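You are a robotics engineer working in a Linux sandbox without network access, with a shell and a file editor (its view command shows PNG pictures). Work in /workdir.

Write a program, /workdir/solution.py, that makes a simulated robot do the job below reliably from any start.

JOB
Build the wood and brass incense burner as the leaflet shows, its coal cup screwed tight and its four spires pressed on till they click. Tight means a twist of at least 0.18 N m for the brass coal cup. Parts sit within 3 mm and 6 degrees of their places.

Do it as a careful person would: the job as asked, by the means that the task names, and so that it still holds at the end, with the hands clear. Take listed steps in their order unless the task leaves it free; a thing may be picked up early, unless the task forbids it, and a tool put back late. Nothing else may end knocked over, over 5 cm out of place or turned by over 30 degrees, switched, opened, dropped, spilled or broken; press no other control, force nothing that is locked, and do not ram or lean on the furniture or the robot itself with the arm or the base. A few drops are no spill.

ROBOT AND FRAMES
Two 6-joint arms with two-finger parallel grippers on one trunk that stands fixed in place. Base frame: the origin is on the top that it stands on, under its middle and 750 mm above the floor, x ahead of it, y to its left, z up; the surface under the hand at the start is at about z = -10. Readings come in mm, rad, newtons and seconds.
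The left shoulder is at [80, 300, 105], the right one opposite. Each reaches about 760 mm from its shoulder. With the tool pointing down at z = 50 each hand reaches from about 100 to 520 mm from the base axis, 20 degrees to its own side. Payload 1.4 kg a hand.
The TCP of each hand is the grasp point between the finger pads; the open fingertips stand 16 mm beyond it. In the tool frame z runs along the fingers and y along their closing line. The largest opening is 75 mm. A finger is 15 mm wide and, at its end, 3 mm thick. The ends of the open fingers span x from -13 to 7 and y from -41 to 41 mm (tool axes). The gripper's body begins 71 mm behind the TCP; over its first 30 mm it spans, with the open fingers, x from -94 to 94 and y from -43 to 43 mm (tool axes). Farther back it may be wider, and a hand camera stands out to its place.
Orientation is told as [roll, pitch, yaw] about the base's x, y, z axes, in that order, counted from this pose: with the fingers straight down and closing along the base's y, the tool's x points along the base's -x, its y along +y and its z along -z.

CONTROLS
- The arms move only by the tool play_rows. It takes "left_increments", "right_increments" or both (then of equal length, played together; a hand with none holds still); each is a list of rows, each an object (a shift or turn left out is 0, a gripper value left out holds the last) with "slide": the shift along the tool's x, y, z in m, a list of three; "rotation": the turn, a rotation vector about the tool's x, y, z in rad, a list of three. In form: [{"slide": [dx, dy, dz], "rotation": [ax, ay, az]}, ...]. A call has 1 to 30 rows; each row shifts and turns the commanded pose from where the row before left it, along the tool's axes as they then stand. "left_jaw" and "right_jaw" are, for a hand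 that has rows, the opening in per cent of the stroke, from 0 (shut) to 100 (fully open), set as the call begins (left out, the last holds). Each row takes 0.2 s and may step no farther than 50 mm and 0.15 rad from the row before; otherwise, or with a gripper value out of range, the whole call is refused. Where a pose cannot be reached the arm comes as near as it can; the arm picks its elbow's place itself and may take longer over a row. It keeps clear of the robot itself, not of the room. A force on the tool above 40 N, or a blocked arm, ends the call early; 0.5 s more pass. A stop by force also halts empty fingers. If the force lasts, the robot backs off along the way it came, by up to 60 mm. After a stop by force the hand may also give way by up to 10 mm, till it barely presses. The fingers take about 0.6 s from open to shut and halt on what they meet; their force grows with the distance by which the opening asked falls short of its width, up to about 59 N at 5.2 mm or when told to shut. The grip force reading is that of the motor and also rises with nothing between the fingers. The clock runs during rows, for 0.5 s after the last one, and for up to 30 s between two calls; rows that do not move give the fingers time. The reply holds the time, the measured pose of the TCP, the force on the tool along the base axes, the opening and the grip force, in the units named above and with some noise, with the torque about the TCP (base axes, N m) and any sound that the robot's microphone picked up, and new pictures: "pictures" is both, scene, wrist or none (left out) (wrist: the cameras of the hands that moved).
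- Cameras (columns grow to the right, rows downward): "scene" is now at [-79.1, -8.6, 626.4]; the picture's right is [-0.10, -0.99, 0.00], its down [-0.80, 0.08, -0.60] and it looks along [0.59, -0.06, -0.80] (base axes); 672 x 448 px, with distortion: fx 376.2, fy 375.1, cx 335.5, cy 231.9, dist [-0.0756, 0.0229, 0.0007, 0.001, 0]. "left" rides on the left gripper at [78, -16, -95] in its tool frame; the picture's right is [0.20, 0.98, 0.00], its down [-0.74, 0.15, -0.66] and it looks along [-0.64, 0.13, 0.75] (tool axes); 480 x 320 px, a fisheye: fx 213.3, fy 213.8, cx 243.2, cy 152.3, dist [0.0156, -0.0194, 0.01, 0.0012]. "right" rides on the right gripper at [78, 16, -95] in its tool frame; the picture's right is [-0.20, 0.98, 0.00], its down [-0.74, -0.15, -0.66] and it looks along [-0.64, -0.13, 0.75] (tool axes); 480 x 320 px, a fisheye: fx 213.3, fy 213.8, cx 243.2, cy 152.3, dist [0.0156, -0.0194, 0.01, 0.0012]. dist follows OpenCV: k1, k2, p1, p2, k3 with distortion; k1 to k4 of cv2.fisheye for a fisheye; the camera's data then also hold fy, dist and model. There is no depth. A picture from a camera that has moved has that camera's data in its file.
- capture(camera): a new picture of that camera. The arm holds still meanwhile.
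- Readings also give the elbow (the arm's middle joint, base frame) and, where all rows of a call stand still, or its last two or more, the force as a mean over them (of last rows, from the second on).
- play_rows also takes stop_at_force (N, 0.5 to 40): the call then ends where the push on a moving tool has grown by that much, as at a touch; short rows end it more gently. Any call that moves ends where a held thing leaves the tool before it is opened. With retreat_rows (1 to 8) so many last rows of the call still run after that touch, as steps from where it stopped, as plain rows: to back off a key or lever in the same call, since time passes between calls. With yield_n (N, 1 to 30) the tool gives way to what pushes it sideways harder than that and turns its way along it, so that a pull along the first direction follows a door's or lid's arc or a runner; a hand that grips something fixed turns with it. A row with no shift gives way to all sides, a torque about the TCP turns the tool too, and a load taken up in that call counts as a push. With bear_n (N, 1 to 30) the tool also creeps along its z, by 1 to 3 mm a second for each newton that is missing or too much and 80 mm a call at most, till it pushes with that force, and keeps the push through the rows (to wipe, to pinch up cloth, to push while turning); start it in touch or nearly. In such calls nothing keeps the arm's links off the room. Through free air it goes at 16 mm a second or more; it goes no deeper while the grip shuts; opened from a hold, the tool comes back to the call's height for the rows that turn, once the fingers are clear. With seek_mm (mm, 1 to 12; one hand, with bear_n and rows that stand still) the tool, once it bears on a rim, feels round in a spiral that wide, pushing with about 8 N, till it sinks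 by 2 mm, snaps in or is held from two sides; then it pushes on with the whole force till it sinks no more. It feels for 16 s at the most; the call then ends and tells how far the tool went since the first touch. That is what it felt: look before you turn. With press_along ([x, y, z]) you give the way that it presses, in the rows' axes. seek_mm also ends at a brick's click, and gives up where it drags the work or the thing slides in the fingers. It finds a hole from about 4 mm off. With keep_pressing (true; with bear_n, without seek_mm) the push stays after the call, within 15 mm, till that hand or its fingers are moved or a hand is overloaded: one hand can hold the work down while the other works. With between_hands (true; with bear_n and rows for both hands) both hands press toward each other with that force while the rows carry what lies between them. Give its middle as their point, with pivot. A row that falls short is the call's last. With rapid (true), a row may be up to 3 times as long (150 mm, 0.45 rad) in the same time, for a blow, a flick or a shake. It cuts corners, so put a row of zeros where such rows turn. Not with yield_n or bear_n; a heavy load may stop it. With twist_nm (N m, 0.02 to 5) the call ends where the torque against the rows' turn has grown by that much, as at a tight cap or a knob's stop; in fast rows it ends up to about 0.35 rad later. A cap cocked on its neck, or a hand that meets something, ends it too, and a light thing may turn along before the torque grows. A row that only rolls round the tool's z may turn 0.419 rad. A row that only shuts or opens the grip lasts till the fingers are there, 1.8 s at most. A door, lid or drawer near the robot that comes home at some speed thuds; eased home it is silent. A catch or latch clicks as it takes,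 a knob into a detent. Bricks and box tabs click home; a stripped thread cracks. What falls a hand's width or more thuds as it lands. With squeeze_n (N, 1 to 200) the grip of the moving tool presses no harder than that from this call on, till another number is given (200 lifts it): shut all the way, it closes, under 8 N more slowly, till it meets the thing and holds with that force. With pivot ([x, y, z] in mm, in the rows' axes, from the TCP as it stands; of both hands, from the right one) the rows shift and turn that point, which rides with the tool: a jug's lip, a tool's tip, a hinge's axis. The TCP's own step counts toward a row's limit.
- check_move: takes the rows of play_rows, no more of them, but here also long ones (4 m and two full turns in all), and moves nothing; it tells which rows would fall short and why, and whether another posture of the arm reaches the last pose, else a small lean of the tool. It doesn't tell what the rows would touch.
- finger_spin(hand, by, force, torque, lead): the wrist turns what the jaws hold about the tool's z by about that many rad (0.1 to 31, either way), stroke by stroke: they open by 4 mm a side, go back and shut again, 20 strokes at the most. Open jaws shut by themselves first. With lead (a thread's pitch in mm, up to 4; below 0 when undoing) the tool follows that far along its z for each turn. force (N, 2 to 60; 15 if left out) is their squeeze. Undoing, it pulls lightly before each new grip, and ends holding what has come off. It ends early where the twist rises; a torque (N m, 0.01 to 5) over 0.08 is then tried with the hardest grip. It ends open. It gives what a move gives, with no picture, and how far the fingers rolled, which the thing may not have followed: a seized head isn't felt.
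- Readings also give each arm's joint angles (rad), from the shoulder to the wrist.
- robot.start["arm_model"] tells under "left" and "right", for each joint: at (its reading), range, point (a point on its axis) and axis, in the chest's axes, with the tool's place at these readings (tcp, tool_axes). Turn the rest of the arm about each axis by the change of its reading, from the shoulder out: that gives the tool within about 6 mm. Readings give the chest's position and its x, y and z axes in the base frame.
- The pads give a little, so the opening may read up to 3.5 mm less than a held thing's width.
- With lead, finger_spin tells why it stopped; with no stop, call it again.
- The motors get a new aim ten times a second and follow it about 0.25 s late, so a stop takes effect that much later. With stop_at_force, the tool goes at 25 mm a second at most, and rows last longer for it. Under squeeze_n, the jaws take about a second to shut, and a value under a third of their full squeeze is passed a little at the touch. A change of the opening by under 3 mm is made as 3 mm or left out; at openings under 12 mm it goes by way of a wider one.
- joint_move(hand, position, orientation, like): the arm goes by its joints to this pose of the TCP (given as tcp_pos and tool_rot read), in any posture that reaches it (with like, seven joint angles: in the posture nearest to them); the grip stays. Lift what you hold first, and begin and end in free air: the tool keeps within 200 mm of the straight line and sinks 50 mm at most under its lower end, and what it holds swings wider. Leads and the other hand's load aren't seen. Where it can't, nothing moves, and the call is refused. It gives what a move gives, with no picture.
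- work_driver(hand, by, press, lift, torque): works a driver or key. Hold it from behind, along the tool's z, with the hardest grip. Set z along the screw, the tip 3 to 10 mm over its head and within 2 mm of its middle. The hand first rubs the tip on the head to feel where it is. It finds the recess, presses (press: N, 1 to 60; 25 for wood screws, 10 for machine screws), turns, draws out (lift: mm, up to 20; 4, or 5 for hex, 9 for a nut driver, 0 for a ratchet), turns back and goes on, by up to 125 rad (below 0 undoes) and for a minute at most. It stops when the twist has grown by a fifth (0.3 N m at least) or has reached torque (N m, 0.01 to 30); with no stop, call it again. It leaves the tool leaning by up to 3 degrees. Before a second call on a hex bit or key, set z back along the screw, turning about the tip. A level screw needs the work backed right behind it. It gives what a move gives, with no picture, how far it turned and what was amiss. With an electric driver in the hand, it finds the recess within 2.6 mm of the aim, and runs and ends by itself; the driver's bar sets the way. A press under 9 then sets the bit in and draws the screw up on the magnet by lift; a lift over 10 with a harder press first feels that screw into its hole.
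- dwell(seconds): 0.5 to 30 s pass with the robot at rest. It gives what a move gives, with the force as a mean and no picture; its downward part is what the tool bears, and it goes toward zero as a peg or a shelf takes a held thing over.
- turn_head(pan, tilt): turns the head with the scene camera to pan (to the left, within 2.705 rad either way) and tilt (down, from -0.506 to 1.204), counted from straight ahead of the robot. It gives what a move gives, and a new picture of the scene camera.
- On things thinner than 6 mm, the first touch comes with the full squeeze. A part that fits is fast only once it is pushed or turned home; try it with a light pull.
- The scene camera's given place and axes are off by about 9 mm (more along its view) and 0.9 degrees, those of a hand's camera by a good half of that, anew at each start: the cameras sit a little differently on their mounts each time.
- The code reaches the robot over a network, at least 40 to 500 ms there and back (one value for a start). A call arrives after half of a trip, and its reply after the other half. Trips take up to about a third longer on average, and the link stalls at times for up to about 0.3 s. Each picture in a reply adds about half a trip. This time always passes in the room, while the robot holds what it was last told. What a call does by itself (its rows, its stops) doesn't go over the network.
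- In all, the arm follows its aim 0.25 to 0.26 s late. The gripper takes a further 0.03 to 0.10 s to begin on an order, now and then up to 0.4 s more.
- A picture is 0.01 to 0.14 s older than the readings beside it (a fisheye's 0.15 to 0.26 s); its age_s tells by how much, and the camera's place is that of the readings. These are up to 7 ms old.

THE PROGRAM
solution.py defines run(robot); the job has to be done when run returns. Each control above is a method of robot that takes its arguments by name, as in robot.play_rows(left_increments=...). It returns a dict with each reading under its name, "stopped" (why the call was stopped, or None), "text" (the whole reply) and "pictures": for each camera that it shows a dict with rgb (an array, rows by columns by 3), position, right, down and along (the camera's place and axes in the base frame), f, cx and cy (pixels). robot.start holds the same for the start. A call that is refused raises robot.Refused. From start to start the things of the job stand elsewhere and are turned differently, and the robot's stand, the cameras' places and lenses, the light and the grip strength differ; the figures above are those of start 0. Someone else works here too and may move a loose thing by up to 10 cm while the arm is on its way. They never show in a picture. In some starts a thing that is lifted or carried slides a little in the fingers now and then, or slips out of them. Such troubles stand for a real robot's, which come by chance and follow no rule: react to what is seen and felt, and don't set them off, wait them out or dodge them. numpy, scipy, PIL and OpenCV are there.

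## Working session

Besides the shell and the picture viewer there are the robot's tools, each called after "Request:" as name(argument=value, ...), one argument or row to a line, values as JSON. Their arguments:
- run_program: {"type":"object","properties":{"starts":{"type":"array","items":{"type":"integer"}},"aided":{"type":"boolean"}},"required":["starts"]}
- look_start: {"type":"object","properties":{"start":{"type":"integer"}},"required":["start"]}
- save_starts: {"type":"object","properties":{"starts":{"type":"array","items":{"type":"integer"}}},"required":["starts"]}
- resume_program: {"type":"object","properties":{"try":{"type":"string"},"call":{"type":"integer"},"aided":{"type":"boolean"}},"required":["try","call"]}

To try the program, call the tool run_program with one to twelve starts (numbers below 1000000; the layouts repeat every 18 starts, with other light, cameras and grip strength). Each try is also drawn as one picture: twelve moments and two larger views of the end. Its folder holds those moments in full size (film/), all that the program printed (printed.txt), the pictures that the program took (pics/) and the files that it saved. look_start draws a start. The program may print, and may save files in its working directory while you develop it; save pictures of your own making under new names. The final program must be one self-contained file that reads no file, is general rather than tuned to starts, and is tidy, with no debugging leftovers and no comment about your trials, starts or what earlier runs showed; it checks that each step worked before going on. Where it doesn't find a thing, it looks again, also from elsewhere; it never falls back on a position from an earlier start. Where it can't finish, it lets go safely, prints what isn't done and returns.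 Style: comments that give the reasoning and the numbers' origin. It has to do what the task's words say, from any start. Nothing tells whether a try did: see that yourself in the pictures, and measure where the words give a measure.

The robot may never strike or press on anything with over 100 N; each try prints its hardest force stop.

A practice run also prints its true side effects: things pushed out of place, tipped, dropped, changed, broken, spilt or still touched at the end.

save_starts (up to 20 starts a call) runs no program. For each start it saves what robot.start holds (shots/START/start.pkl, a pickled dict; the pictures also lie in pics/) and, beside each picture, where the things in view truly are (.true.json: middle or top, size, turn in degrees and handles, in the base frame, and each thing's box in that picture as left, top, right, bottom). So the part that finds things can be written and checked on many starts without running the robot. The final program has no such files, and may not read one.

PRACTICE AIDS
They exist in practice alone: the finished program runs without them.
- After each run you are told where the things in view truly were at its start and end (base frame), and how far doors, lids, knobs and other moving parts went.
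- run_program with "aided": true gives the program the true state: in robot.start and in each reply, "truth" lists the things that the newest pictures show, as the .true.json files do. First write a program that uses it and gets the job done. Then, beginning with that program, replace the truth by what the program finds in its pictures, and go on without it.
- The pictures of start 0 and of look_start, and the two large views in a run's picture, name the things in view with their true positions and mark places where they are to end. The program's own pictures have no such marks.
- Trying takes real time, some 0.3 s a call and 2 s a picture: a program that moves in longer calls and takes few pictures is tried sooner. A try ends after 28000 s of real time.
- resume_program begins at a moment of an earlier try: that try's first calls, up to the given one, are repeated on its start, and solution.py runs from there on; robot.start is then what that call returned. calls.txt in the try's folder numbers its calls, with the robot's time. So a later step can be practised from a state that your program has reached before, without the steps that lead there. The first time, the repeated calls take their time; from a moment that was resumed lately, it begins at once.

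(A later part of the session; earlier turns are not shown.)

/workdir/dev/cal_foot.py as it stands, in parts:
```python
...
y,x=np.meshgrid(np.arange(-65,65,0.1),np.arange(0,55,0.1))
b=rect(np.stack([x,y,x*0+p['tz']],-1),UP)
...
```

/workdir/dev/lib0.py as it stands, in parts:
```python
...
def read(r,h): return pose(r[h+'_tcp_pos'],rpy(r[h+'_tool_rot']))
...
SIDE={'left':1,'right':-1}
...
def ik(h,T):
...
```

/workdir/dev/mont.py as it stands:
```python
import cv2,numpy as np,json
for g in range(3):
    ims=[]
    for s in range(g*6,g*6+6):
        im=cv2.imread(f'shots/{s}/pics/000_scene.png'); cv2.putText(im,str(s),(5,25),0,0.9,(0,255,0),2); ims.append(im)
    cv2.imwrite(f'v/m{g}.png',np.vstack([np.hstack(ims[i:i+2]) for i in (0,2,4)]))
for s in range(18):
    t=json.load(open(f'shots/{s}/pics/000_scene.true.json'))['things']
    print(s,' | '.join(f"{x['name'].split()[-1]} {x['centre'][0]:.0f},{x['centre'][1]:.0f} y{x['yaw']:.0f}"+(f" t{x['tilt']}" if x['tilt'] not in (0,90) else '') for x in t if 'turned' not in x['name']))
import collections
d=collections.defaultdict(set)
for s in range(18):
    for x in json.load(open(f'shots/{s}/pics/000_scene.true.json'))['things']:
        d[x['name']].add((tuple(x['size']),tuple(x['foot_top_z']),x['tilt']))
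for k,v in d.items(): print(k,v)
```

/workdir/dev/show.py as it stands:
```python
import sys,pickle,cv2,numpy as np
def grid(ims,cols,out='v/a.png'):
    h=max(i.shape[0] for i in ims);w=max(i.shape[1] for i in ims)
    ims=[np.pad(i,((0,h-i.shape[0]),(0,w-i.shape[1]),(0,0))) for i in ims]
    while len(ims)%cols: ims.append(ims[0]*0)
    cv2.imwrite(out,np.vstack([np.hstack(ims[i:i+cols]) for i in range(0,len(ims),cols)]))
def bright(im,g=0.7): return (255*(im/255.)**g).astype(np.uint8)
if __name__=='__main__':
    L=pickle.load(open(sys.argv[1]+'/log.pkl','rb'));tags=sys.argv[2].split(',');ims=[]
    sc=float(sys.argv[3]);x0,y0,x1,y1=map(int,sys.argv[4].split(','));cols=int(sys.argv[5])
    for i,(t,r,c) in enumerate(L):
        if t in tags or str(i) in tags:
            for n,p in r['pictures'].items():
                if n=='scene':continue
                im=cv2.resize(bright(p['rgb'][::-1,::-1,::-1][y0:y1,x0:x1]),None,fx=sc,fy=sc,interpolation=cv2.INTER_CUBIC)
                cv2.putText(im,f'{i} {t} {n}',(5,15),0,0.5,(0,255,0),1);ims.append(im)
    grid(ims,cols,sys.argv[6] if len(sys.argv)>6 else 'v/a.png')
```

View /workdir/v/a.png

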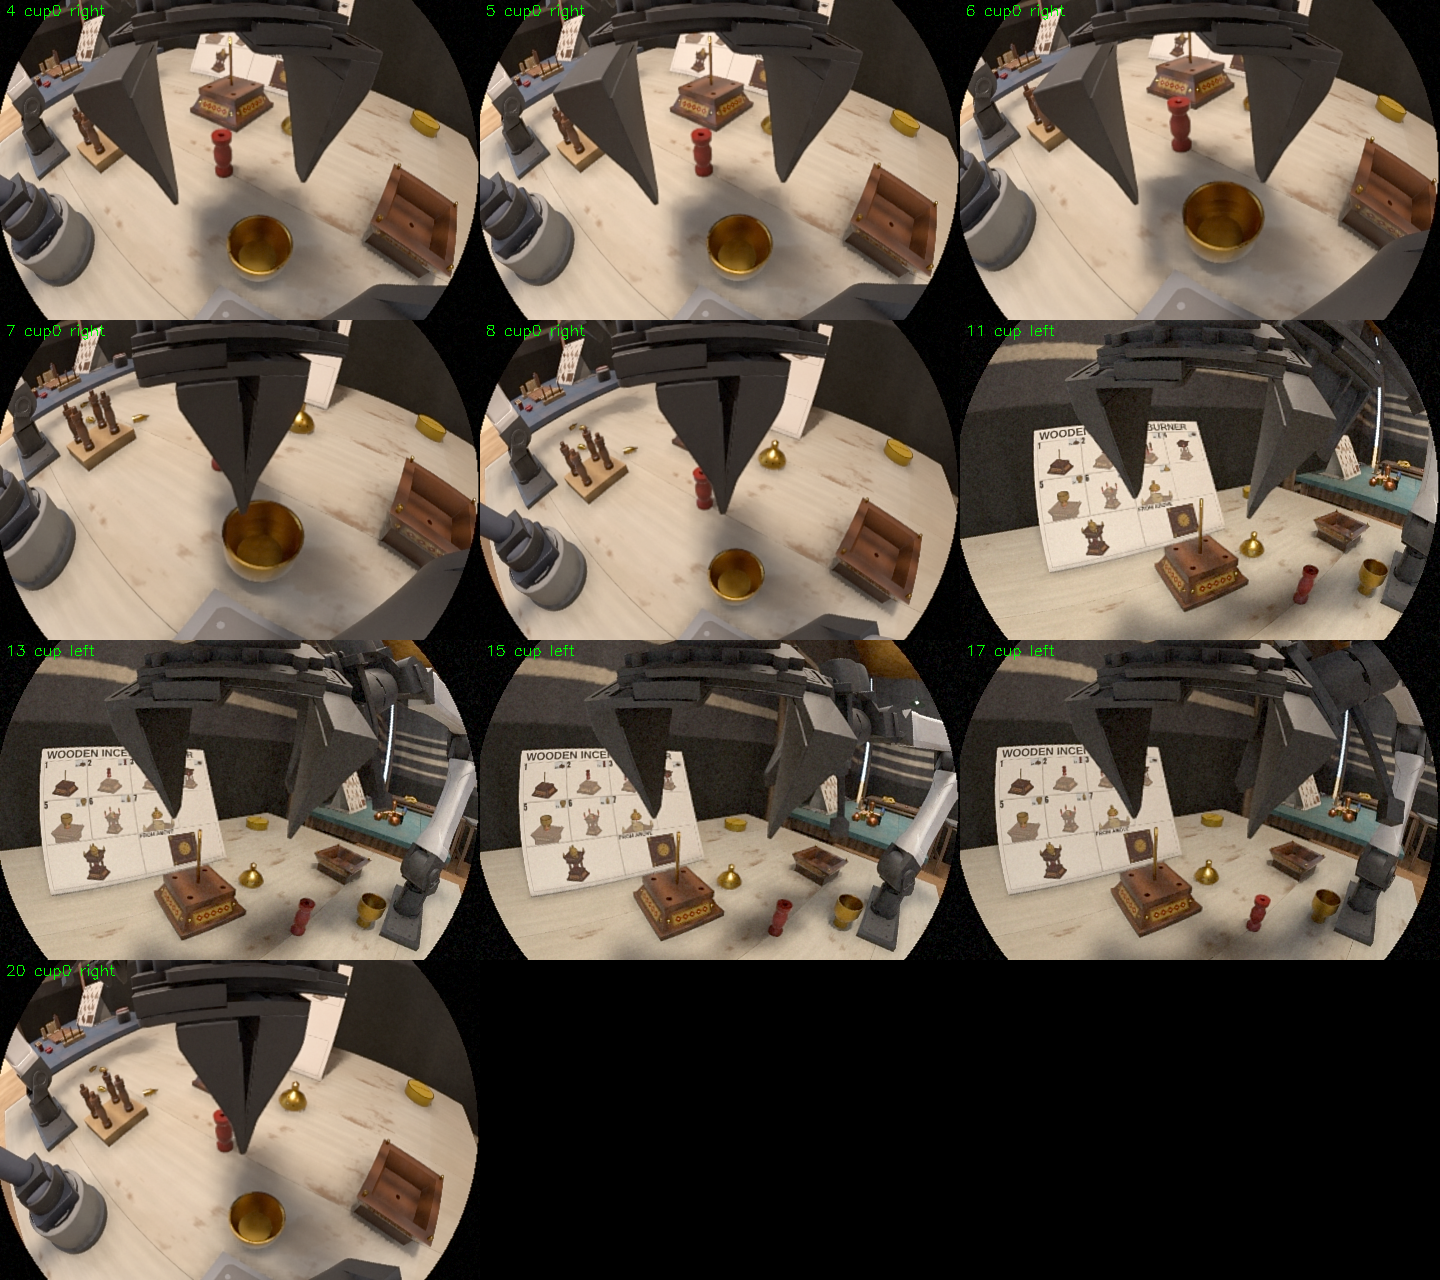

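```bash
cd /workdir && python3 dev/mont.py | head -18 | cut -c1-330; cat > dev/j.py <<'E'
exec(open('dev/lib0.py').read())
np.set_printoptions(precision=2,suppress=True,linewidth=170)
for run in (4,22,40):
  L=pickle.load(open(f'runs/005_start{run}/log.pkl','rb'))
  for h in SIDE:
    D=[];prev=None
    for t,r,c in L:
        a=ik(h,c[h]);m=ik(h,read(r,h))
        if a is None or m is None: prev=None;continue
        if prev is not None and abs(a-prev).max()>1e-4: D.append([np.degrees(a-prev),np.degrees(a-m)])
        prev=a
    D=np.array(D)
    print(run,h,len(D))
    for sg in (1,-1):
        print('  ',sg,np.array([np.median(D[D[:,0,j]*sg>1.5,1,j]) for j in range(6)]),np.array([1.48*np.median(abs((x:=D[D[:,0,j]*sg>1.5,1,j])-np.median(x))) for j in range(6)]))
E
python3 dev/j.py
```

```text
0 foot 413,-102 y-170 | spindle 366,84 y-139 | head 461,-376 y179 | dome 296,-210 y-116 | cup 469,-571 y-158 | spire 430,195 y36 | spire 381,141 y-1 | spire 352,25 y36 | spire 261,-52 y-51 | holder 244,73 y-111 | leaflet 639,-33 y-94 | polish 703,-534 y-75
1 foot 307,-35 y91 | spindle 104,71 y111 | head 442,-320 y-3 | dome 493,-525 y-141 | cup 266,-187 y-79 | spire 454,-11 y112 | spire 445,286 y168 | spire 412,60 y70 | spire 476,75 y28 | leaflet 625,195 y-90 | holder 286,106 y-78 | polish 723,-473 y-75
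2 foot 429,-193 y141 | spindle 430,172 y26 | head 224,-169 y-140 | dome 356,-390 y133 | cup 497,-415 y179 | spire 117,171 y-45 | spire 183,179 y-96 | spire 310,-10 y145 | spire 208,49 y38 | holder 328,94 y-120 | leaflet 600,136 y-90 | polish 706,-542 y-77
3 foot 400,-187 y-49 | spindle 319,199 y106 | head 420,-475 y-151 | dome 229,-454 y36 | cup 472,-336 y154 | spire 166,-53 y111 | spire 261,263 y152 | spire 199,52 y-92 | spire 380,114 y7 | leaflet 552,135 y-90 | holder 291,37 y-94 | polish 667,-586 y-81
4 foot 284,-118 y11 | spindle 359,292 y-28 | head 249,-399 y-147 | dome 513,-202 y109 | cup 522,-103 y49 | spire 335,-11 y-158 | spire 323,239 y90 | spire 158,38 y113 | spire 310,316 y32 | holder 347,138 y-90 | leaflet 597,206 y-107 | polish 647,-496 y-84
5 foot 258,-16 y-129 | spindle 201,333 y23 | head 295,-239 y13 | dome 456,-235 y36 | cup 131,-207 y21 | spire 484,114 y-160 | spire 433,121 y14 | spire 456,264 y-47 | leaflet 629,157 y-91 | holder 162,153 y-66 | polish 663,-396 y-77
6 foot 202,-214 y9 | spindle 244,178 y57 | head 219,-447 y48 | dome 388,-369 y91 | cup 378,-598 y-150 | spire 395,8 y-96 | spire 351,-289 y31 | spire 365,-193 y103 | spire 52,80 y-15 | holder 249,-31 y-126 | leaflet 654,-87 y-100 | spindle 436,728 y-93
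7 foot 409,-376 y-23 | spindle 254,-36 y-151 | head 404,-109 y137 | dome 148,-433 y-51 | cup 235,-134 y142 | spire 501,147 y31 | spire 160,-59 y-82 | spire 446,140 y77 | spire 171,95 y-79 | holder 330,99 y-63 | leaflet 669,-69 y-92 | polish 663,-531 y-78
8 foot 389,-7 y-6 | spindle 234,-99 y-93 | head 262,-363 y-102 | dome 388,-146 y141 | cup 141,-205 y91 | spire 267,363 y-80 | spire 265,119 y-35 | spire 208,253 y-78 | spire 256,425 y18 | polish 629,-435 y-81 | holder 168,119 y-90 | leaflet 609,33 y-94
9 foot 376,10 y-66 | spindle 176,314 y-116 | head 548,-158 y101 | dome 325,-165 y-109 | cup 323,-345 y158 | spire 270,82 y-108 | spire 259,211 y-43 | spire 242,-94 y175 | spire 199,-17 y-164 | leaflet 480,261 y-43 | holder 121,51 y-40
10 foot 402,228 y135 | spindle 407,482 y8 | head 174,49 y141 | dome 474,-9 y-119 | cup 216,-147 y96 | spire 265,256 y-171 | spire 112,561 y-136 | spire 495,464 y69 | spire 244,647 y-1 | holder 248,440 y-87 | polish 698,-194 y-74
11 foot 330,-54 y-92 | spindle 405,72 y114 | head 290,-259 y165 | dome 424,-299 y14 | cup 556,-406 y88 | spire 504,188 y94 | spire 133,163 y171 | spire 191,4 y-21 | spire 459,32 y5 | holder 383,197 y-95 | polish 679,-486 y-79 | leaflet 685,72 y-95
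12 foot 323,-90 y-40 | spindle 542,37 y15 | head 430,-285 y104 | dome 210,-510 y173 | cup 298,-312 y-178 | spire 198,217 y6 | spire 221,273 y111 | spire 391,25 y142 | spire 454,-74 y-132 | holder 271,88 y-75 | leaflet 702,-33 y-94 | polish 662,-574 y-82
13 foot 318,-120 y89 | spindle 206,294 y-27 | head 249,-355 y78 | dome 381,-395 y0 | cup 396,-297 y6 | spire 244,192 y0 | spire 307,224 y53 | spire 454,96 y130 | spire 135,-26 y89 | holder 359,85 y-102 | leaflet 638,37 y-84 | polish 649,-583 y-80
14 foot 399,91 y2 | spindle 394,-47 y172 | head 260,-188 y93 | dome 191,12 y-178 | cup 125,-199 y-115 | spire 290,59 y104 | spire 411,246 y90 | spire 404,379 y145 | spire 111,181 y-123 | holder 221,197 y-97 | leaflet 638,177 y-99 | polish 660,-398 y-81
15 foot 340,-177 y-87 | spindle 155,-13 y-138 | head 271,38 y173 | dome 275,-338 y1 | cup 194,-160 y91 | spire 161,219 y136 | spire 214,306 y131 | spire 339,188 y-35 | spire 403,208 y30 | leaflet 582,152 y-94 | polish 616,-429 y-77 | holder 116,96 y-64
16 foot 212,-26 y105 | spindle 486,29 y23 | head 365,-227 y-172 | dome 372,-86 y-49 | cup 498,-182 y-129 | spire 301,307 y-144 | spire 396,99 y118 | spire 271,400 y-114 | spire 450,100 y-150 | holder 265,132 y-96 | polish 664,-529 y-83 | leaflet 676,13 y-94
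17 foot 297,-208 y-71 | spindle 454,-124 y-35 | head 382,-391 y-68 | dome 107,-117 y35 | cup 155,-542 y-77 | spire 461,73 y91 | spire 246,-54 y-131 | spire 151,-41 y79 | spire 337,-73 y-13 | holder 215,75 y-83 | leaflet 600,-7 y-88 | polish 593,-599 y-80
4 left 104
   1 [-0.04  0.35  0.08  0.35  0.34  0.25] [0.22 0.33 0.28 0.61 0.15 0.17]
   -1 [-0.23 -0.17 -0.34 -0.02  0.11 -0.09] [0.11 0.19 0.48 0.28 0.17 0.22]
4 right 60
   1 [0.34 0.12 0.26 0.25 0.2  0.01] [0.16 0.18 0.26 0.15 0.15 0.24]
   -1 [-0.01 -0.23 -0.19 -0.3  -0.36 -0.29] [0.28 0.23 0.21 0.21 0.24 0.13]
22 left 104
   1 [-0.1   0.42 -0.02  0.15  0.42  0.45] [0.15 0.43 0.45 0.51 0.22 0.23]
   -1 [-0.29 -0.   -0.6  -0.11  0.14  0.07] [0.13 0.33 0.59 0.34 0.13 0.2 ]
22 right 60
   1 [0.15 0.05 0.12 0.27 0.28 0.14] [0.18 0.32 0.19 0.13 0.1  0.18]
   -1 [-0.24 -0.17 -0.2  -0.18 -0.25 -0.25] [0.19 0.28 0.28 0.18 0.13 0.12]
40 left 104
   1 [0.01 0.36 0.2  0.12 0.53 0.35] [0.18 0.32 0.27 0.43 0.23 0.22]
   -1 [-0.28 -0.21 -0.2  -0.08  0.14 -0.07] [0.12 0.4  0.46 0.22 0.3  0.16]
40 right 60
   1 [0.32 0.01 0.13 0.27 0.11 0.09] [0.2  0.22 0.22 0.16 0.17 0.25]
   -1 [ 0.05 -0.3  -0.23 -0.19 -0.37 -0.33] [0.16 0.27 0.3  0.11 0.2  0.15]
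```

```bash
cd /workdir && python3 - <<'E'
import pickle,numpy as np
for s in (0,9,10,15):
    r=pickle.load(open(f'shots/{s}/start.pkl','rb'))
    print(s,r['chest position'],r['head pan, tilt'],r['pictures']['scene']['position'],[j['point'] for j in r['arm_model']['left']['joints']][:2] if 'joints' in r['arm_model']['left'] else r['arm_model']['left'].keys())
print(r.keys()); print(r['pictures']['scene'].keys())
print(r['arm_model']['left'])
L=pickle.load(open('runs/006_start8/log.pkl','rb'))
print(L[6][1]['text'][:900])
E
```

```text
0 [-0.0, -0.1, 105.1] [-0.105, 0.932] [-79.1  -8.6 626.4] dict_keys(['at', 'range', 'point', 'axis', 'slides', 'tcp', 'tool_axes'])
9 [-0.0, -0.0, 105.0] [0.082, 1.019] [-85.    6.1 619.6] dict_keys(['at', 'range', 'point', 'axis', 'slides', 'tcp', 'tool_axes'])
10 [-0.1, 0.1, 105.1] [0.422, 0.871] [-82.1  34.9 631.5] dict_keys(['at', 'range', 'point', 'axis', 'slides', 'tcp', 'tool_axes'])
15 [0.0, 0.1, 105.0] [-0.059, 1.049] [-87.2  -4.3 617.3] dict_keys(['at', 'range', 'point', 'axis', 'slides', 'tcp', 'tool_axes'])
dict_keys(['stopped', 'text', 'time_s', 'left_tcp_pos', 'left_tool_rot', 'left_wrist_force', 'left_wrist_torque', 'left_grip_width', 'left_grasp_force', 'left_joint angles', 'left_elbow', 'right_tcp_pos', 'right_tool_rot', 'right_wrist_force', 'right_wrist_torque', 'right_grip_width', 'right_grasp_force', 'right_joint angles', 'right_elbow', 'chest position', 'chest axes', 'head pan, tilt', 'pictures', 'arm_model'])
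dict_keys(['position', 'right', 'down', 'along', 'f', 'cx', 'cy', 'fy', 'dist', 'model', 'age_s', 'rgb'])
{'at': [0.0075, 0.44785, 0.0, 1.33134, 1.3844, 1.56451, 0.00716], 'range': [[-2.58309, 3.01942], [-1.53589, 2.05949], [0.0, 0.0], [0.03491, 3.05433], [-1.53589, 1.53589], [0.03491, 3.10669], [-2.05949, 2.05949]], 'point': [[60.0, 300.0, -40.9], [80.0, 299.8, 0.0], [80.0, 299.8, 0.0], [194.3, 299.0, 238.0], [446.4, 297.1, 246.0], [484.3, 296.8, 171.2], [444.0, 296.9, 136.7]], 'axis': [[0.0, 0.0, -1.0], [0.0075, 1.0, 0.0], [0.0, 0.0, 0.0], [0.0075, 1.0, 0.0], [0.0075, 1.0, 0.0], [0.9997, -0.0075, -0.022], [0.022, 0.0062, 0.9997]], 'slides': [False, False, False, False, False, False, False], 'tcp': [397.1, 296.1, 6.7], 'tool_axes': [[-0.9998, 0.0003, 0.022], [0.0002, 1.0, -0.0062], [-0.022, -0.0062, -0.9997]]}
time_s: 11.7
left_tcp_pos: [371.5, 299.4, 231.6]
left_tool_rot: [-0.001, -0.597, 0.0]
left_wrist_force: [0.3, -0.4, 0.6]
left_wrist_torque: [0.02, 0.01, 0.01]
left_grip_width: 75.0
left_grasp_force: 0.1
left_joint angles: [0.0, -0.162, 0.0, 1.613, 1.096, 1.569, 0.0]
left_elbow: [37.1, 300.2, 366.0]
right_tcp_pos: [144.9, -202.4, 79.9]
right_tool_rot: [-0.005, -0.002, 0.874]
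right_wrist_force: [0.0, 0.1, 0.9]
right_wrist_torque: [-0.05, -0.03, -0.03]
right_grip_width: 75.0
right_grasp_force: 0.0
right_joint angles: [0.866, -0.379, 0.0, 2.309, 1.21, 1.576, -0.01]
right_elbow: [10.0, -358.8, 350.1]
right hand out of reach, approached as far as the arm can: row 4 (row 4: the arm would meet the robot's body; short by 16.0 mm and 0.0 rad)
right joints allow a turn about the tool's z of: [1.745, 0.0]
chest position: [-0.1, -0.2, 105.2]
chest axes: [[1.0, 0.0, 0.0], [0.0, 1.0, 0.0], [0.0, 0.0, 1
```

View /workdir/runs/006_start8/film/10_255s.png

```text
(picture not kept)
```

```bash
cd /workdir && cat > src/a_geometry.py <<'E'
import itertools

import cv2
import numpy as np
from scipy import ndimage
from scipy.spatial import ConvexHull
from scipy.spatial.transform import Rotation

# --------------------------------------------------------------------------------------
# Poses are 4 x 4 matrices in mm, alone or in stacks. A small motion is six numbers:
# a shift and a rotation vector.
# --------------------------------------------------------------------------------------

UP = np.array([0.0, 0.0, 1.0])
DOWN = np.diag([-1.0, 1.0, -1.0])  # the tool's axes at roll = pitch = yaw = 0
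DEG = np.pi / 180
X, Y, Z = range(3)


def turn(axis, angle):
    """The rotation matrices about X, Y or Z."""
    result = np.tile(np.eye(3), np.shape(angle) + (1, 1))
    i, j = (axis + 1) % 3, (axis + 2) % 3
    result[..., i, i] = result[..., j, j] = np.cos(angle)
    result[..., j, i], result[..., i, j] = np.sin(angle), -np.sin(angle)
    return result


def rot(vector):
    return cv2.Rodrigues(np.array(vector, float))[0]


def rotvec(matrix):
    return Rotation.from_matrix(matrix).as_rotvec()


def norm(v):
    return np.sqrt(np.square(v).sum(-1))


def unit(v):
    return np.asarray(v, float) / np.maximum(norm(v), 1e-9)[..., None]


def wrap(angle, period=2 * np.pi):
    return (angle + period / 2) % period - period / 2


def swing(a, b):
    """The shortest turn that takes the direction a to b, as a rotation vector."""
    axis = np.cross(a, b)
    return unit(axis) * np.arctan2(norm(axis), np.dot(a, b))


def pose(place=(0, 0, 0), axes=np.eye(3)):
    stack = np.broadcast_shapes(np.shape(place)[:-1], np.shape(axes)[:-2])
    result = np.tile(np.eye(4), stack + (1, 1))
    result[..., :3, :3], result[..., :3, 3] = axes, place
    return result


def inverse(frame):
    return np.linalg.inv(frame)


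def apply(frame, points):
    points = np.asarray(points, float)
    if points.ndim == 1:
        return frame[..., :3, :3] @ points + frame[..., :3, 3]
    return points @ np.swapaxes(frame[..., :3, :3], -1, -2) + frame[..., None, :3, 3]


def shifted(frame, shift):
    return pose(frame[..., :3, 3] + shift, frame[..., :3, :3])


def spun(frame, angle):
    """The pose turned about its own z."""
    return frame @ pose(axes=turn(Z, angle))


def about(point, axes):
    """The motion that turns by a rotation matrix about a point."""
    return pose(point - axes @ point, axes)


def nudged(frame, motion):
    """The pose after a small motion along its own axes."""
    return frame @ pose(motion[:3], rot(motion[3:]))


def motion(start, end):
    """The small motion that nudges one pose into another."""
    step = inverse(start) @ end
    return np.r_[step[:3, 3], rotvec(step[:3, :3])]


def adjoint(frame):
    """The matrix that restates a small motion of a pose about the origin of its parent."""
    axes = frame[:3, :3]
    return np.block([[axes, np.cross(frame[:3, 3], axes.T).T], [0 * axes, axes]])


def bearing(vector):
    return np.arctan2(vector[..., 1], vector[..., 0])


def lean(frame):
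    """The angle between a pose's z and that of its parent."""
    return np.arccos(np.clip(frame[..., 2, 2], -1, 1))


def between(a, b, share):
    axes = a[:3, :3] @ rot(share * motion(a, b)[3:])
    return pose(a[:3, 3] + share * (b[:3, 3] - a[:3, 3]), axes)


E
sed -i 's/rot_z(/turn(Z, /g' src/b_shapes.py dev/cal_foot.py
cat > src/e_arm.py <<'E'
# --------------------------------------------------------------------------------------
# The arms: their kinematics, and the calls that move them.
# --------------------------------------------------------------------------------------

# From robot.start["arm_model"]: each joint's axis, its angle at zero, and the next link.
JOINTS = [(Z, 0, (20, 0, 0)), (Y, 0, (0, 0, 264)), (Y, -np.pi / 2, (245, 0, 60)),
          (Y, -np.pi / 2, (0, 0, -74)), (X, 0, (0, 0, 0)), (Z, 0, (-44, 0, -166.3))]
# The joints' ranges. The elbow is straight at 0.24, where the arm would lose its way.
LOWEST = np.array([-2.58, -1.535, 0.42, -1.535, -1.535, -2.059])
HIGHEST = np.array([2.58, 2.059, 3.054, 1.535, 1.535, 2.059])


class Arm:
    """One arm in the terms of its motors' readings."""

    def __init__(self, link, name, side):
        self.link, self.name, self.side = link, name, side
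        self.base = np.array([60.0, 300.0 * side, 105.0])
        self.hear(link.reply)
        self.command = self.read  # rows add up on the commanded pose, which no reading tells

    def hear(self, reply):
        axes = Rotation.from_euler('xyz', reply[self.name + '_tool_rot']).as_matrix() @ DOWN
        self.read = pose(reply[self.name + '_tcp_pos'], axes)
        self.force = np.array(reply[self.name + '_wrist_force'])
        self.torque = np.array(reply[self.name + '_wrist_torque'])
        self.opening = reply[self.name + '_grip_width']

    def chain(self, angles):
        """The poses of the six links, each at its joint, and of the tool."""
        angles = np.asarray(angles, float)
        place, axes, frames = self.base, np.eye(3), []
        for number, (axis, zero, link) in enumerate(JOINTS):
            axes = axes @ turn(axis, angles[..., number] + zero)
            frames.append(pose(place, axes))
            place = place + axes @ np.array(link, float)
        return frames + [pose(place, axes @ DOWN)]

    def solve(self, tool):
        """The joint angles, elbow up. Out of reach, the elbow comes out straight."""
        axes = tool[..., :3, :3] @ DOWN
        wrist = tool[..., :3, 3] - axes @ np.array(JOINTS[5][2]) - self.base
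        first = bearing(wrist)
        rest = turn(Z, -first) @ axes
        pitch = np.arctan2(rest[..., 0, 2], rest[..., 2, 2])
        out = norm(wrist[..., :2]) - JOINTS[0][2][0] - JOINTS[3][2][2] * np.sin(pitch)
        high = wrist[..., 2] - JOINTS[3][2][2] * np.cos(pitch)
        upper, fore = norm(JOINTS[1][2]), norm(JOINTS[2][2])
        bend = np.arccos(np.clip((out ** 2 + high ** 2 - upper ** 2 - fore ** 2)
                                 / (2 * upper * fore), -1, 1))
        shoulder = np.arctan2(out, high) - np.arctan2(fore * np.sin(bend),
                                                      upper + fore * np.cos(bend))
        elbow = bend + np.arcsin(JOINTS[2][2][2] / fore)
        return np.stack([first, shoulder, elbow, pitch + np.pi - shoulder - elbow,
                         -np.arcsin(np.clip(rest[..., 1, 2], -1, 1)),
                         np.arctan2(rest[..., 1, 0], rest[..., 1, 1])], -1)

    def jacobian(self, angles):
        """The tool's shift and turn along the base axes (rows) for each joint (columns)."""
        *links, tool = self.chain(angles)
        axes = np.array([link[:3, joint[0]] for link, joint in zip(links, JOINTS)])
        return np.c_[np.cross(axes, tool[:3, 3] - np.array(links)[:, :3, 3]), axes].T

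    def play(self, poses=(), opening=None, still=0, **options):
        """Command these poses, one a row. Returns why the arm stopped short, or None."""
        poses = [self.command, *poses]
        poses += poses[-1:] * still
        if opening is not None:
            options[self.name + '_jaw'] = float(np.clip(opening / 0.75, 0, 100))
        for first in range(0, len(poses) - 1, 30):
            batch = poses[first:first + 31]
            steps = [motion(a, b).round(7) for a, b in zip(batch, batch[1:])]
            options[self.name + '_increments'] = [
                {'slide': (step[:3] / 1000).tolist(), 'rotation': step[3:].tolist()}
                for step in steps]
            reply = self.link.call('play_rows', **options)
            trouble = reply['stopped'] or next(
                (reply[key] for key in reply if 'out of reach' in key), None)
            # After a stop the robot goes on from about where the tool has got to.
            self.command = self.read if trouble else batch[-1]
            if trouble:
                return str(trouble)
        return None

    def line(self, end, step=25, angle=0.1):
        """Poses along a straight way from the commanded pose, at most a step apart."""
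        way = motion(self.command, end)
        count = int(max(norm(way[:3]) / step, norm(way[3:]) / angle)) + 1
        return [between(self.command, end, (i + 1) / count) for i in range(count)]

    def sweep(self, postures, step=40, angle=0.13):
        """Poses through joint postures, easing off at each so that the soft arm does not swing."""
        poses, start = [], self.solve(self.command)
        for end in postures:
            for count in itertools.count(1):
                shares = (1 - np.cos(np.linspace(0, np.pi, count + 1))) / 2
                way = self.chain(start + shares[:, None] * (end - start))[-1]
                steps = inverse(way[:-1]) @ way[1:]
                if norm(steps[:, :3, 3]).max() < step and norm(rotvec(steps[:, :3, :3])).max() < angle:
                    break
            poses, start = poses + list(way[1:]), end
        return poses


E
cat > dev/link0.py <<'E'
import pickle
np.set_printoptions(precision=2,suppress=True,linewidth=200)
def say(*a): print(*a,file=open('log.txt','a'))
class Link:
    def __init__(s,robot):
        s.robot=robot;s.reply=robot.start;s.arms=[Arm(s,'left',1),Arm(s,'right',-1)];s.log=[];s.truth=robot.start.get('truth')
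    def call(s,name,**kw):
        s.reply=getattr(s.robot,name)(**kw)
        if 'left_tcp_pos' in s.reply:
            for a in s.arms:a.hear(s.reply)
        return s.reply
    def note(s,tag,a):
        s.log.append((tag,s.reply,{x.name:x.command for x in s.arms}))
        say(tag,a.name,s.reply.get('time_s'),a.read[:3,3],a.command[:3,3]-a.read[:3,3],(a.solve(a.command)-a.solve(a.read))/DEG,a.force,a.opening,s.reply['stopped'],[s.reply[k] for k in s.reply if 'reach' in k or 'sound' in k])
    def save(s): pickle.dump(s.log,open('log.pkl','wb'))
def at(p,inhand,yaw,tilt,roll=0):
    R=turn(Z,yaw)@turn(Y,-tilt)@turn(X,roll)@DOWN
    return pose(np.array(p,float)-R@np.array(inhand,float),R)
def ok(a,T): q=a.solve(T);return (q>LOWEST+.03).all() and (q<HIGHEST-.03).all()
def jgo(a,T,**kw):
    if not ok(a,T): say('unreachable',a.solve(T));return 'unreach'
    return a.play(a.sweep([a.solve(T)]),**kw)
E
cat > dev/e6.py <<'E'
def run(robot):
    L=Link(robot);a=L.arms[0]
    z=[t for t in L.truth if 'foot' in t['name']][0]['foot_top_z'][0]
    P=lambda r,h:np.array([60+r*np.cos(.5),300+r*np.sin(.5),z+h])
    jgo(a,at(P(380,130),[0,0,0],.5,.5),opening=0,still=3);L.note('go',a)
    r=L.call('capture',camera='left');say(list(r.keys()))
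    for ax in range(3):
        for d in [1]*5+[-1]*10+[1]*5:
            a.play([shifted(a.command,turn(Z,.5)[:,ax]*d*.7)],still=1);L.note(f'stair{ax}',a)
    L.call('dwell',seconds=3);L.note('dwell',a)
    for r,tilt in ((330,0),(420,.5),(480,.75)):
        jgo(a,at(P(r,60),[0,0,16],.5,tilt),still=2);L.note('go',a)
        a.play(a.line(at(P(r,12),[0,0,16],.5,tilt)),still=2);L.note('go',a)
        for i in range(25):
            if a.play(a.line(shifted(a.command,-UP*3),1.5),still=3):break
            L.note('press',a)
            if a.force[2]>20:break
        for ax in (0,1):
            for d in [1]*3+[-1]*6+[1]*3:
                a.play(a.line(shifted(a.command,turn(Z,.5)[:,ax]*d*3),1.5),still=3);L.note(f'side{ax}',a)
        for d in [1]*2+[-1]*4+[1]*2:
            a.play(a.line(about(a.command[:3,3],turn(Z,d*.04))@a.command,1.5),still=3);L.note(f'twist',a)
        for k in range(i):
            a.play(a.line(shifted(a.command,UP*3),1.5),still=3);L.note('unpress',a)
        jgo(a,at(P(r,60),[0,0,16],.5,tilt),still=2);L.note('go',a)
    L.save()
E
cat src/a_geometry.py src/e_arm.py dev/link0.py dev/e6.py > solution.py
```

```text
(no output)
```

Request:
run_program(
  starts=[0],
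  aided=true,
)

```text
start 0: the program ran to its end; ended at 472 s after 295 calls; force stops 0; side effects: none; picture: runs/007_start0/film.png
truly, at the start (base frame, mm): incense burner foot middle [413.0, -102.0, 66.0], turned -170.0 degrees; turned pillar middle [277.0, 87.0, 42.0], turned -111.0 degrees; turned pillar middle [258.0, 39.0, 42.0], turned -111.0 degrees; turned pillar middle [229.0, 106.0, 42.0], turned -111.0 degrees; turned pillar middle [210.0, 58.0, 42.0], turned -111.0 degrees; red middle spindle middle [366.0, 84.0, 22.0], turned -139.0 degrees; incense burner head middle [461.0, -376.0, 18.0], turned 179.0 degrees; pierced brass dome middle [296.0, -210.0, 15.0], turned -116.0 degrees; brass coal cup middle [469.0, -571.0, 17.0], turned -158.0 degrees; brass corner spire middle [430.0, 195.0, -2.0], turned 36.0 degrees; brass corner spire middle [381.0, 141.0, -2.0], turned -1.0 degrees; brass corner spire middle [352.0, 25.0, -2.0], turned 36.0 degrees; brass corner spire middle [261.0, -52.0, -2.0], turned -51.0 degrees; pillar holder middle [244.0, 73.0, 0.0], turned -111.0 degrees; leaflet middle [639.0, -33.0, 123.0], turned -94.0 degrees; tin of brass polish middle [703.0, -534.0, 4.0], turned -75.0 degrees
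truly, at the end (base frame, mm): incense burner foot middle [413.0, -102.0, 66.0], turned -170.0 degrees; turned pillar middle [277.0, 87.0, 42.0], turned -111.0 degrees; turned pillar middle [258.0, 39.0, 42.0], turned -111.0 degrees; turned pillar middle [229.0, 106.0, 42.0], turned -111.0 degrees; turned pillar middle [210.0, 58.0, 42.0], turned -111.0 degrees; red middle spindle middle [366.0, 84.0, 22.0], turned -139.0 degrees; incense burner head middle [461.0, -376.0, 18.0], turned 179.0 degrees; pierced brass dome middle [296.0, -210.0, 15.0], turned -116.0 degrees; brass coal cup middle [469.0, -571.0, 17.0], turned -158.0 degrees; brass corner spire middle [430.0, 195.0, -2.0], turned 36.0 degrees; brass corner spire middle [381.0, 141.0, -2.0], turned -1.0 degrees; brass corner spire middle [352.0, 25.0, -2.0], turned 36.0 degrees; brass corner spire middle [261.0, -52.0, -2.0], turned -51.0 degrees; black cake of wool middle [587.0, 762.0, 20.0], turned -87.0 degrees; white cake of wool middle [689.0, 727.0, 20.0], turned -87.0 degrees; spindle middle [348.0, 840.0, 39.0], turned -87.0 degrees
```

```bash
cd /workdir; sed -e 's/ left / /; s/None \[\]//; s/  */ /g' runs/007_start0/log.txt | awk 'NR<=64' | cut -c1-140;  sed -e 's/ left / /; s/None \[\]//; s/  */ /g' runs/007_start0/log.txt | grep -n '^go'
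```

```text
go 3.0 [394.8 481.3 117.9] [-1.32 0.88 2.1 ] [ 0.15 -0.58 0.32 -0.19 0.15 0.07] [ 1.5 -0.5 0.5] 0.0 
['stopped', 'text', 'taken', 'truth', 'pictures']
stair0 4.3 [394.8 481.3 117.9] [-0.7 1.22 2.1 ] [ 0.15 -0.43 0.15 -0.18 0.15 0.07] [0.7 0.5 0.4] 0.0 
stair0 5.4 [394.8 481.4 117.9] [-0.09 1.45 2.1 ] [ 0.14 -0.29 -0.01 -0.16 0.16 0.08] [ 0. -0.6 0.3] 0.0 
stair0 6.4 [394.8 481.4 117.9] [0.52 1.79 2.1 ] [ 0.14 -0.14 -0.18 -0.14 0.16 0.08] [ 0.8 0.1 -0.6] 0.0 
stair0 7.5 [394.9 481.3 117.9] [1.04 2.22 2.1 ] [ 0.15 0. -0.35 -0.12 0.21 0.17] [-0.2 -0.7 -0.3] 0.0 
stair0 8.6 [395.7 481.4 118.7] [0.85 2.46 1.3 ] [ 0.2 0.2 -0.46 0.02 0.18 0.13] [ 0.3 -1.1 0.5] 0.0 
stair0 9.6 [395.5 481.7 118.8] [0.44 1.82 1.2 ] [ 0.14 0.06 -0.27 -0.02 0.21 0.18] [-0.6 -0.4 -0.7] 0.0 
stair0 10.7 [395.5 481.6 118.8] [-0.18 1.59 1.2 ] [ 0.15 -0.08 -0.11 -0.04 0.21 0.17] [0.2 0.5 0.5] 0.0 
stair0 11.8 [395.5 481.6 118.8] [-0.79 1.25 1.2 ] [ 0.15 -0.23 0.06 -0.06 0.21 0.17] [ 1. -0.9 -0.1] 0.0 
stair0 12.8 [395.4 481.7 118.8] [-1.3 0.82 1.2 ] [ 0.13 -0.38 0.22 -0.08 0.22 0.19] [1.7 0.5 1.2] 0.0 
stair0 13.9 [393.8 480.8 118.4] [-0.32 1.38 1.6 ] [ 0.13 -0.24 0.01 -0.11 0.21 0.18] [0.4 0.1 0.3] 0.0 
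stair0 15.0 [393.3 480.6 117.8] [-0.43 1.25 2.2 ] [ 0.15 -0.38 0.06 -0.14 0.15 0.17] [1.2 0.4 1.1] 0.0 
stair0 16.1 [393.2 480.8 118.5] [-0.95 0.71 1.5 ] [ 0.09 -0.42 0.24 -0.16 0.24 0.23] [0.5 0.3 0.2] 0.0 
stair0 17.1 [393.2 480.8 118.5] [-1.56 0.37 1.5 ] [ 0.09 -0.58 0.41 -0.18 0.24 0.23] [ 1.3 -0.3 0.2] 0.0 
stair0 18.2 [391.7 480.7 118. ] [-0.68 0.14 2. ] [-0.01 -0.44 0.14 -0.04 0.23 0.21] [ 0.7 0.2 -0.4] 0.0 
stair0 19.2 [391.8 480.6 118.6] [-1.39 -0.1 1.4 ] [ 0.02 -0.59 0.44 -0.2 0.22 0.19] [ 1. 0.4 -1.5] 0.0 
stair0 20.3 [391.8 480.6 118.6] [-0.78 0.24 1.4 ] [ 0.02 -0.44 0.28 -0.18 0.22 0.19] [ 1.6 -0.1 -0.3] 0.0 
stair0 21.3 [391.9 480.4 118.5] [-0.26 0.77 1.5 ] [ 0.05 -0.29 0.08 -0.14 0.2 0.16] [0.4 0.4 0.1] 0.0 
stair0 22.4 [391.9 480.4 118.5] [0.35 1.11 1.5 ] [ 0.05 -0.13 -0.09 -0.12 0.2 0.16] [ 0.8 -0.3 -0.1] 0.0 
stair0 23.5 [392.3 480.7 119.1] [0.57 1.15 0.9 ] [ 0.04 0.02 -0.15 -0.09 0.2 0.17] [-0.5 0.2 -0.2] 0.0 
stair0 24.5 [392.4 480.6 119.2] [1.08 1.58 0.8 ] [ 0.06 0.16 -0.29 -0.1 0.19 0.15] [-0.1 -0.1 -1. ] 0.0 
stair1 25.6 [392.4 480.6 119.2] [0.75 2.2 0.8 ] [ 0.18 0.16 -0.29 -0.1 0.14 0.04] [-0.1 -1. 0.1] 0.0 
stair1 26.6 [391.8 481.8 119.2] [1.01 1.61 0.8 ] [ 0.14 0.15 -0.28 -0.1 0.02 0.03] [-0.5 -1.6 -0.3] 0.0 
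stair1 27.7 [391.8 481.8 119.2] [0.67 2.22 0.8 ] [ 0.25 0.15 -0.28 -0.1 -0.04 -0.07] [-0.8 -0.7 -0.1] 0.0 
stair1 28.8 [391.4 482.4 119.1] [0.74 2.24 0.9 ] [ 0.25 0.26 -0.47 0.09 -0.04 -0.07] [0.3 0.6 0.8] 0.0 
stair1 29.8 [390.6 484.1 119. ] [1.2 1.15 1. ] [ 0.11 0.24 -0.46 0.11 -0.08 0.06] [-0.5 -0.1 -1.5] 0.0 
stair1 30.9 [390.9 483.7 118.9] [1.24 0.94 1.1 ] [ 0.07 0.12 -0.32 -0.03 -0.07 0.09] [-0.5 -0.4 -0.3] 0.0 
stair1 32.1 [391.2 482.9 119. ] [1.27 1.12 1. ] [ 0.09 0.15 -0.33 -0.05 -0.05 0.12] [-0.1 -0.3 -1.1] 0.0 
stair1 33.1 [391.4 482.5 119.1] [1.41 0.91 0.9 ] [ 0.03 0.25 -0.45 0.09 0.03 0.27] [-0.5 0.2 -0.1] 0.0 
stair1 34.2 [391.4 482.5 119.1] [1.75 0.3 0.9 ] [-0.08 0.25 -0.45 0.09 0.09 0.38] [-0.1 0. 0.5] 0.0 
stair1 35.2 [391.5 482.4 119.1] [ 1.98 -0.22 0.9 ] [-0.18 0.24 -0.44 0.09 0.14 0.46] [-0.7 -0.5 -0.7] 0.0 
stair1 36.3 [391.6 482.4 119.1] [ 2.22 -0.83 0.9 ] [-0.29 0.22 -0.42 0.08 0.19 0.56] [-0.7 0.5 -0.2] 0.0 
stair1 37.4 [392.3 481.1 119.1] [ 1.85 -0.15 0.9 ] [-0.16 0.13 -0.28 -0.08 0.12 0.44] [-2.5 -0.6 -1. ] 0.0 
stair1 38.4 [392.7 480.3 119.1] [1.79 0.04 0.9 ] [-0.18 0.14 -0.29 -0.08 0.25 0.46] [ 0. 0.4 -1.1] 0.0 
stair1 39.5 [393.2 479.7 119. ] [1.62 0.02 1. ] [-0.22 0.05 -0.2 -0.14 0.39 0.5 ] [-1.1 0.5 -0.9] 0.0 
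stair1 40.5 [393.2 479.7 119. ] [ 1.96 -0.59 1. ] [-0.34 0.05 -0.2 -0.14 0.44 0.6 ] [-0.5 0.2 0.1] 0.0 
stair1 41.6 [393.2 479.7 119. ] [1.62 0.02 1. ] [-0.22 0.05 -0.2 -0.14 0.39 0.5 ] [-0.7 -0.6 0. ] 0.0 
stair1 42.7 [393.2 479.7 119. ] [1.29 0.64 1. ] [-0.11 0.05 -0.2 -0.14 0.33 0.4 ] [-0.7 0.1 -0.7] 0.0 
stair1 43.7 [392.7 480.2 119.1] [1.45 0.75 0.9 ] [-0.09 0.19 -0.37 0.01 0.27 0.28] [-1.1 -0.6 -0.8] 0.0 
stair1 44.8 [392.5 480.6 119.2] [1.32 0.97 0.8 ] [-0.05 0.19 -0.35 -0.02 0.25 0.24] [-0.9 -0.6 -0.9] 0.0 
stair1 45.9 [392.6 480.9 119.3] [0.88 1.28 0.7 ] [ 0.05 0.14 -0.27 -0.05 0.15 0.06] [-1.1 -0.3 -0.6] 0.0 
stair2 46.9 [392.6 480.9 119.3] [0.88 1.28 1.4 ] [ 0.05 0.13 -0.42 0.11 0.15 0.06] [-1.1 0.3 0.4] 0.0 
stair2 48.0 [393.4 481.6 120.6] [0.08 0.58 0.8 ] [ 0. 0.12 -0.33 0.27 0.2 0.15] [-0.9 -1.1 -1. ] 0.0 
stair2 49.0 [393.3 481.6 120.7] [0.18 0.58 1.4 ] [ 0.04 0.13 -0.48 0.41 0.09 0.16] [-0.8 0.5 -1.2] 0.0 
stair2 50.1 [393.5 481.7 121.8] [-0.02 0.48 1. ] [-0.01 0.08 -0.34 0.31 0.23 0.21] [-0.6 -0.7 -0.4] 0.0 
stair2 51.2 [393.5 481.7 121.8] [-0.02 0.48 1.7 ] [-0.01 0.08 -0.49 0.47 0.23 0.21] [-0.3 -0.6 -0.1] 0.0 
stair2 52.3 [393.5 481.6 121.8] [-0.02 0.58 1. ] [ 0. 0.09 -0.35 0.31 0.22 0.2 ] [-1.1 -0.3 -0.3] 0.0 
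stair2 53.3 [393.5 481.6 121.8] [-0.02 0.58 0.3 ] [ 0. 0.1 -0.2 0.16 0.22 0.2 ] [-0.6 -0.9 0. ] 0.0 
stair2 54.4 [393.5 481.6 121.8] [-0.02 0.58 -0.4 ] [ 0. 0.11 -0.05 -0. 0.22 0.2 ] [-1.1 -0.4 -0.4] 0.0 
stair2 55.4 [393.5 481.6 121.7] [-0.02 0.58 -1. ] [ 0. 0.12 0.08 -0.14 0.22 0.2 ] [-0.7 -0.4 0.1] 0.0 
stair2 56.5 [393.8 481.7 121.7] [-0.32 0.48 -1.7 ] [ 0.04 0.16 0.16 -0.14 0.15 0.16] [ 0.3 -0.3 0.1] 0.0 
stair2 57.6 [393.7 481. 120.4] [-0.22 1.18 -1.1 ] [ 0.11 0.14 0.07 -0.16 0.17 0.11] [-0.4 0.4 0.9] 0.0 
stair2 58.6 [393.7 481. 120.4] [-0.22 1.18 -1.8 ] [ 0.11 0.15 0.22 -0.32 0.17 0.11] [ 1.7 -0.6 0.6] 0.0 
stair2 59.7 [393.5 481.3 119.3] [-0.02 0.88 -1.4 ] [ 0.05 0.16 0.12 -0.22 0.2 0.16] [-0.1 -0.8 0.7] 0.0 
stair2 60.8 [393.5 481.3 119.4] [-0.02 0.88 -2.2 ] [ 0.05 0.17 0.29 -0.41 0.2 0.16] [-0.6 -0.1 -0.5] 0.0 
stair2 61.8 [393.7 481.3 118.7] [-0.22 0.88 -2.2 ] [ 0.06 0.18 0.26 -0.33 0.19 0.14] [0.3 0.5 0.4] 0.0 
stair2 62.9 [393.7 481.3 118.7] [-0.22 0.88 -1.5 ] [ 0.06 0.17 0.12 -0.17 0.19 0.14] [-0.3 -0.5 0.3] 0.0 
stair2 63.9 [393.6 481.4 118.8] [-0.12 0.78 -0.9 ] [ 0.04 0.17 -0.02 -0.03 0.2 0.16] [-1. 0.2 0.4] 0.0 
stair2 65.0 [393.6 481.4 118.8] [-0.12 0.78 -0.2 ] [ 0.04 0.16 -0.17 0.12 0.2 0.16] [-1. -0.2 -0.8] 0.0 
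stair2 66.1 [393.6 481.4 118.8] [-0.12 0.78 0.5 ] [ 0.04 0.15 -0.32 0.28 0.2 0.16] [-0.8 -1.1 -0.8] 0.0 
stair2 67.2 [393.4 481.4 119.4] [0.08 0.78 0.6 ] [ 0.03 0.19 -0.38 0.31 0.21 0.18] [-0.7 -0.7 -0.1] 0.0 
dwell 70.8 [393.4 481.5 119.4] [0.08 0.68 0.6 ] [ 0.01 0.18 -0.37 0.31 0.22 0.19] [-1. -0.8 -0.5] 0.0 
go 73.1 [350.1 457.9 66.6] [-0.5 0.31 -0.6 ] [ 0.03 0.34 -0.28 0.34 0.11 0.02] [-0.5 -1.1 -0.2] 0.0 
1:go 3.0 [394.8 481.3 117.9] [-1.32 0.88 2.1 ] [ 0.15 -0.58 0.32 -0.19 0.15 0.07] [ 1.5 -0.5 0.5] 0.0 
64:go 73.1 [350.1 457.9 66.6] [-0.5 0.31 -0.6 ] [ 0.03 0.34 -0.28 0.34 0.11 0.02] [-0.5 -1.1 -0.2] 0.0 
65:go 74.5 [348.9 458.2 19.4] [ 0.7 0.01 -1.4 ] [-0.11 0.33 -0.14 -0.08 0.11 0.05] [ 1. -0.4 0.5] 0.0 
133:go 191.9 [350.1 458.7 62.5] [-0.5 -0.49 3.5 ] [-0.06 -0.39 -0.27 0.55 0.11 0.23] [0.2 0.1 0.7] 0.0 
134:go 194.1 [423. 497.7 61.7] [-1.15 -0.02 2.34] [ 0.01 -0.7 0.5 -0.26 0.19 0.14] [ 0.2 -0.2 0.6] 0.0 
135:go 195.6 [422.3 497.9 17.3] [-0.45 -0.22 -1.26] [-0.07 0.06 0.22 -0.22 0.23 0.21] [0.1 0.4 0. ] 0.0 
217:go 338.3 [420.1 498.5 62.9] [ 1.75 -0.82 1.14] [-0.09 -0. -0.2 -0.03 -0.32 -0.07] [ 0.2 -0.5 -0.5] 0.0 
218:go 339.7 [471.7 525.6 68.1] [-0.03 -0.7 -6.39] [-0.05 0.53 0.71 -1.01 -0.08 -0.09] [ 0.3 -0.4 1.1] 0.0 
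219:go 341.2 [472. 526.1 18.7] [-0.33 -1.2 -4.99] [-0.11 0.44 0.61 -0.93 -0. -0. ] [ 0.6 0.1 -0.1] 0.0 
295:go 471.7 [471. 524.7 61.6] [0.67 0.2 0.11] [-0.13 -0.13 0.4 -0.73 0.3 -0.11] [-0.5 0.4 -0.1] 0.0 
```

```bash
cd /workdir && cat > dev/plot.py <<'E'
import numpy as np,cv2
COL=[(200,0,0),(0,140,0),(0,0,220),(0,160,200),(180,0,180),(120,120,0),(0,0,0)]
def plot(series,title='',size=(420,300),lines=True):
    im=np.full((size[1],size[0],3),255,np.uint8)
    P=np.vstack([np.c_[x,y] for x,y in series]);lo,hi=P.min(0),P.max(0);sp=np.maximum(hi-lo,1e-9)
    f=lambda p:tuple(np.round([30+(p[0]-lo[0])/sp[0]*(size[0]-45),size[1]-20-(p[1]-lo[1])/sp[1]*(size[1]-45)]).astype(int))
    cv2.line(im,f((lo[0],0)),f((hi[0],0)),(190,)*3);cv2.line(im,f((0,lo[1])),f((0,hi[1])),(190,)*3)
    for (x,y),c in zip(series,COL*5):
        q=[f(p) for p in zip(x,y)]
        for a,b in zip(q,q[1:]):
            if lines:cv2.line(im,a,b,c)
        for a in q:cv2.circle(im,a,2,c,-1)
    cv2.putText(im,f'{title} x[{lo[0]:.2f},{hi[0]:.2f}] y[{lo[1]:.2f},{hi[1]:.2f}]',(3,14),0,0.42,(0,0,0),1)
    return im
E
cat > dev/st.py <<'E'
import sys;sys.path.insert(0,'dev')
from plot import plot
from show import grid
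for f in ('src/a_geometry','src/e_arm','dev/link0'): exec(open(f+'.py').read())
L=pickle.load(open('runs/007_start0/log.pkl','rb'))
class K: reply=L[0][1]
a=Arm(K,'left',1);D=[]
for t,r,c in L:
    a.hear(r);q=a.solve(a.read);D.append([(a.solve(c['left'])-q)/DEG,-a.jacobian(q).T@np.r_[a.force,a.torque*1000]/1000,np.r_[a.read[:3,3]@turn(Z,.5),a.force@turn(Z,.5)]])
D=np.array(D);S=[slice(63,131),slice(133,215),slice(217,294)]
ims=[plot([(D[s,0,j],D[s,1,j]) for s in S],f'j{j} deg vs Nm') for j in range(6)]
ims+=[plot([(np.arange(len(D[s])),D[s,2,j]-(j<3)*D[s][0,2,j]) for s in S],'x y z Fx Fy Fz'.split()[j]) for j in range(6)]
grid(ims,3)
for j in range(6): print(j,np.polyfit(D[:,0,j]*DEG,D[:,1,j],1))
E
python3 dev/st.py; grep -v 'None \[\]' runs/007_start0/log.txt
```

```text
0 [73.2  -0.05]
1 [74.1   0.02]
2 [75.65 -0.15]
3 [9.36 0.01]
4 [ 7.89 -0.03]
5 [6.68 0.02]
['stopped', 'text', 'taken', 'truth', 'pictures']
```

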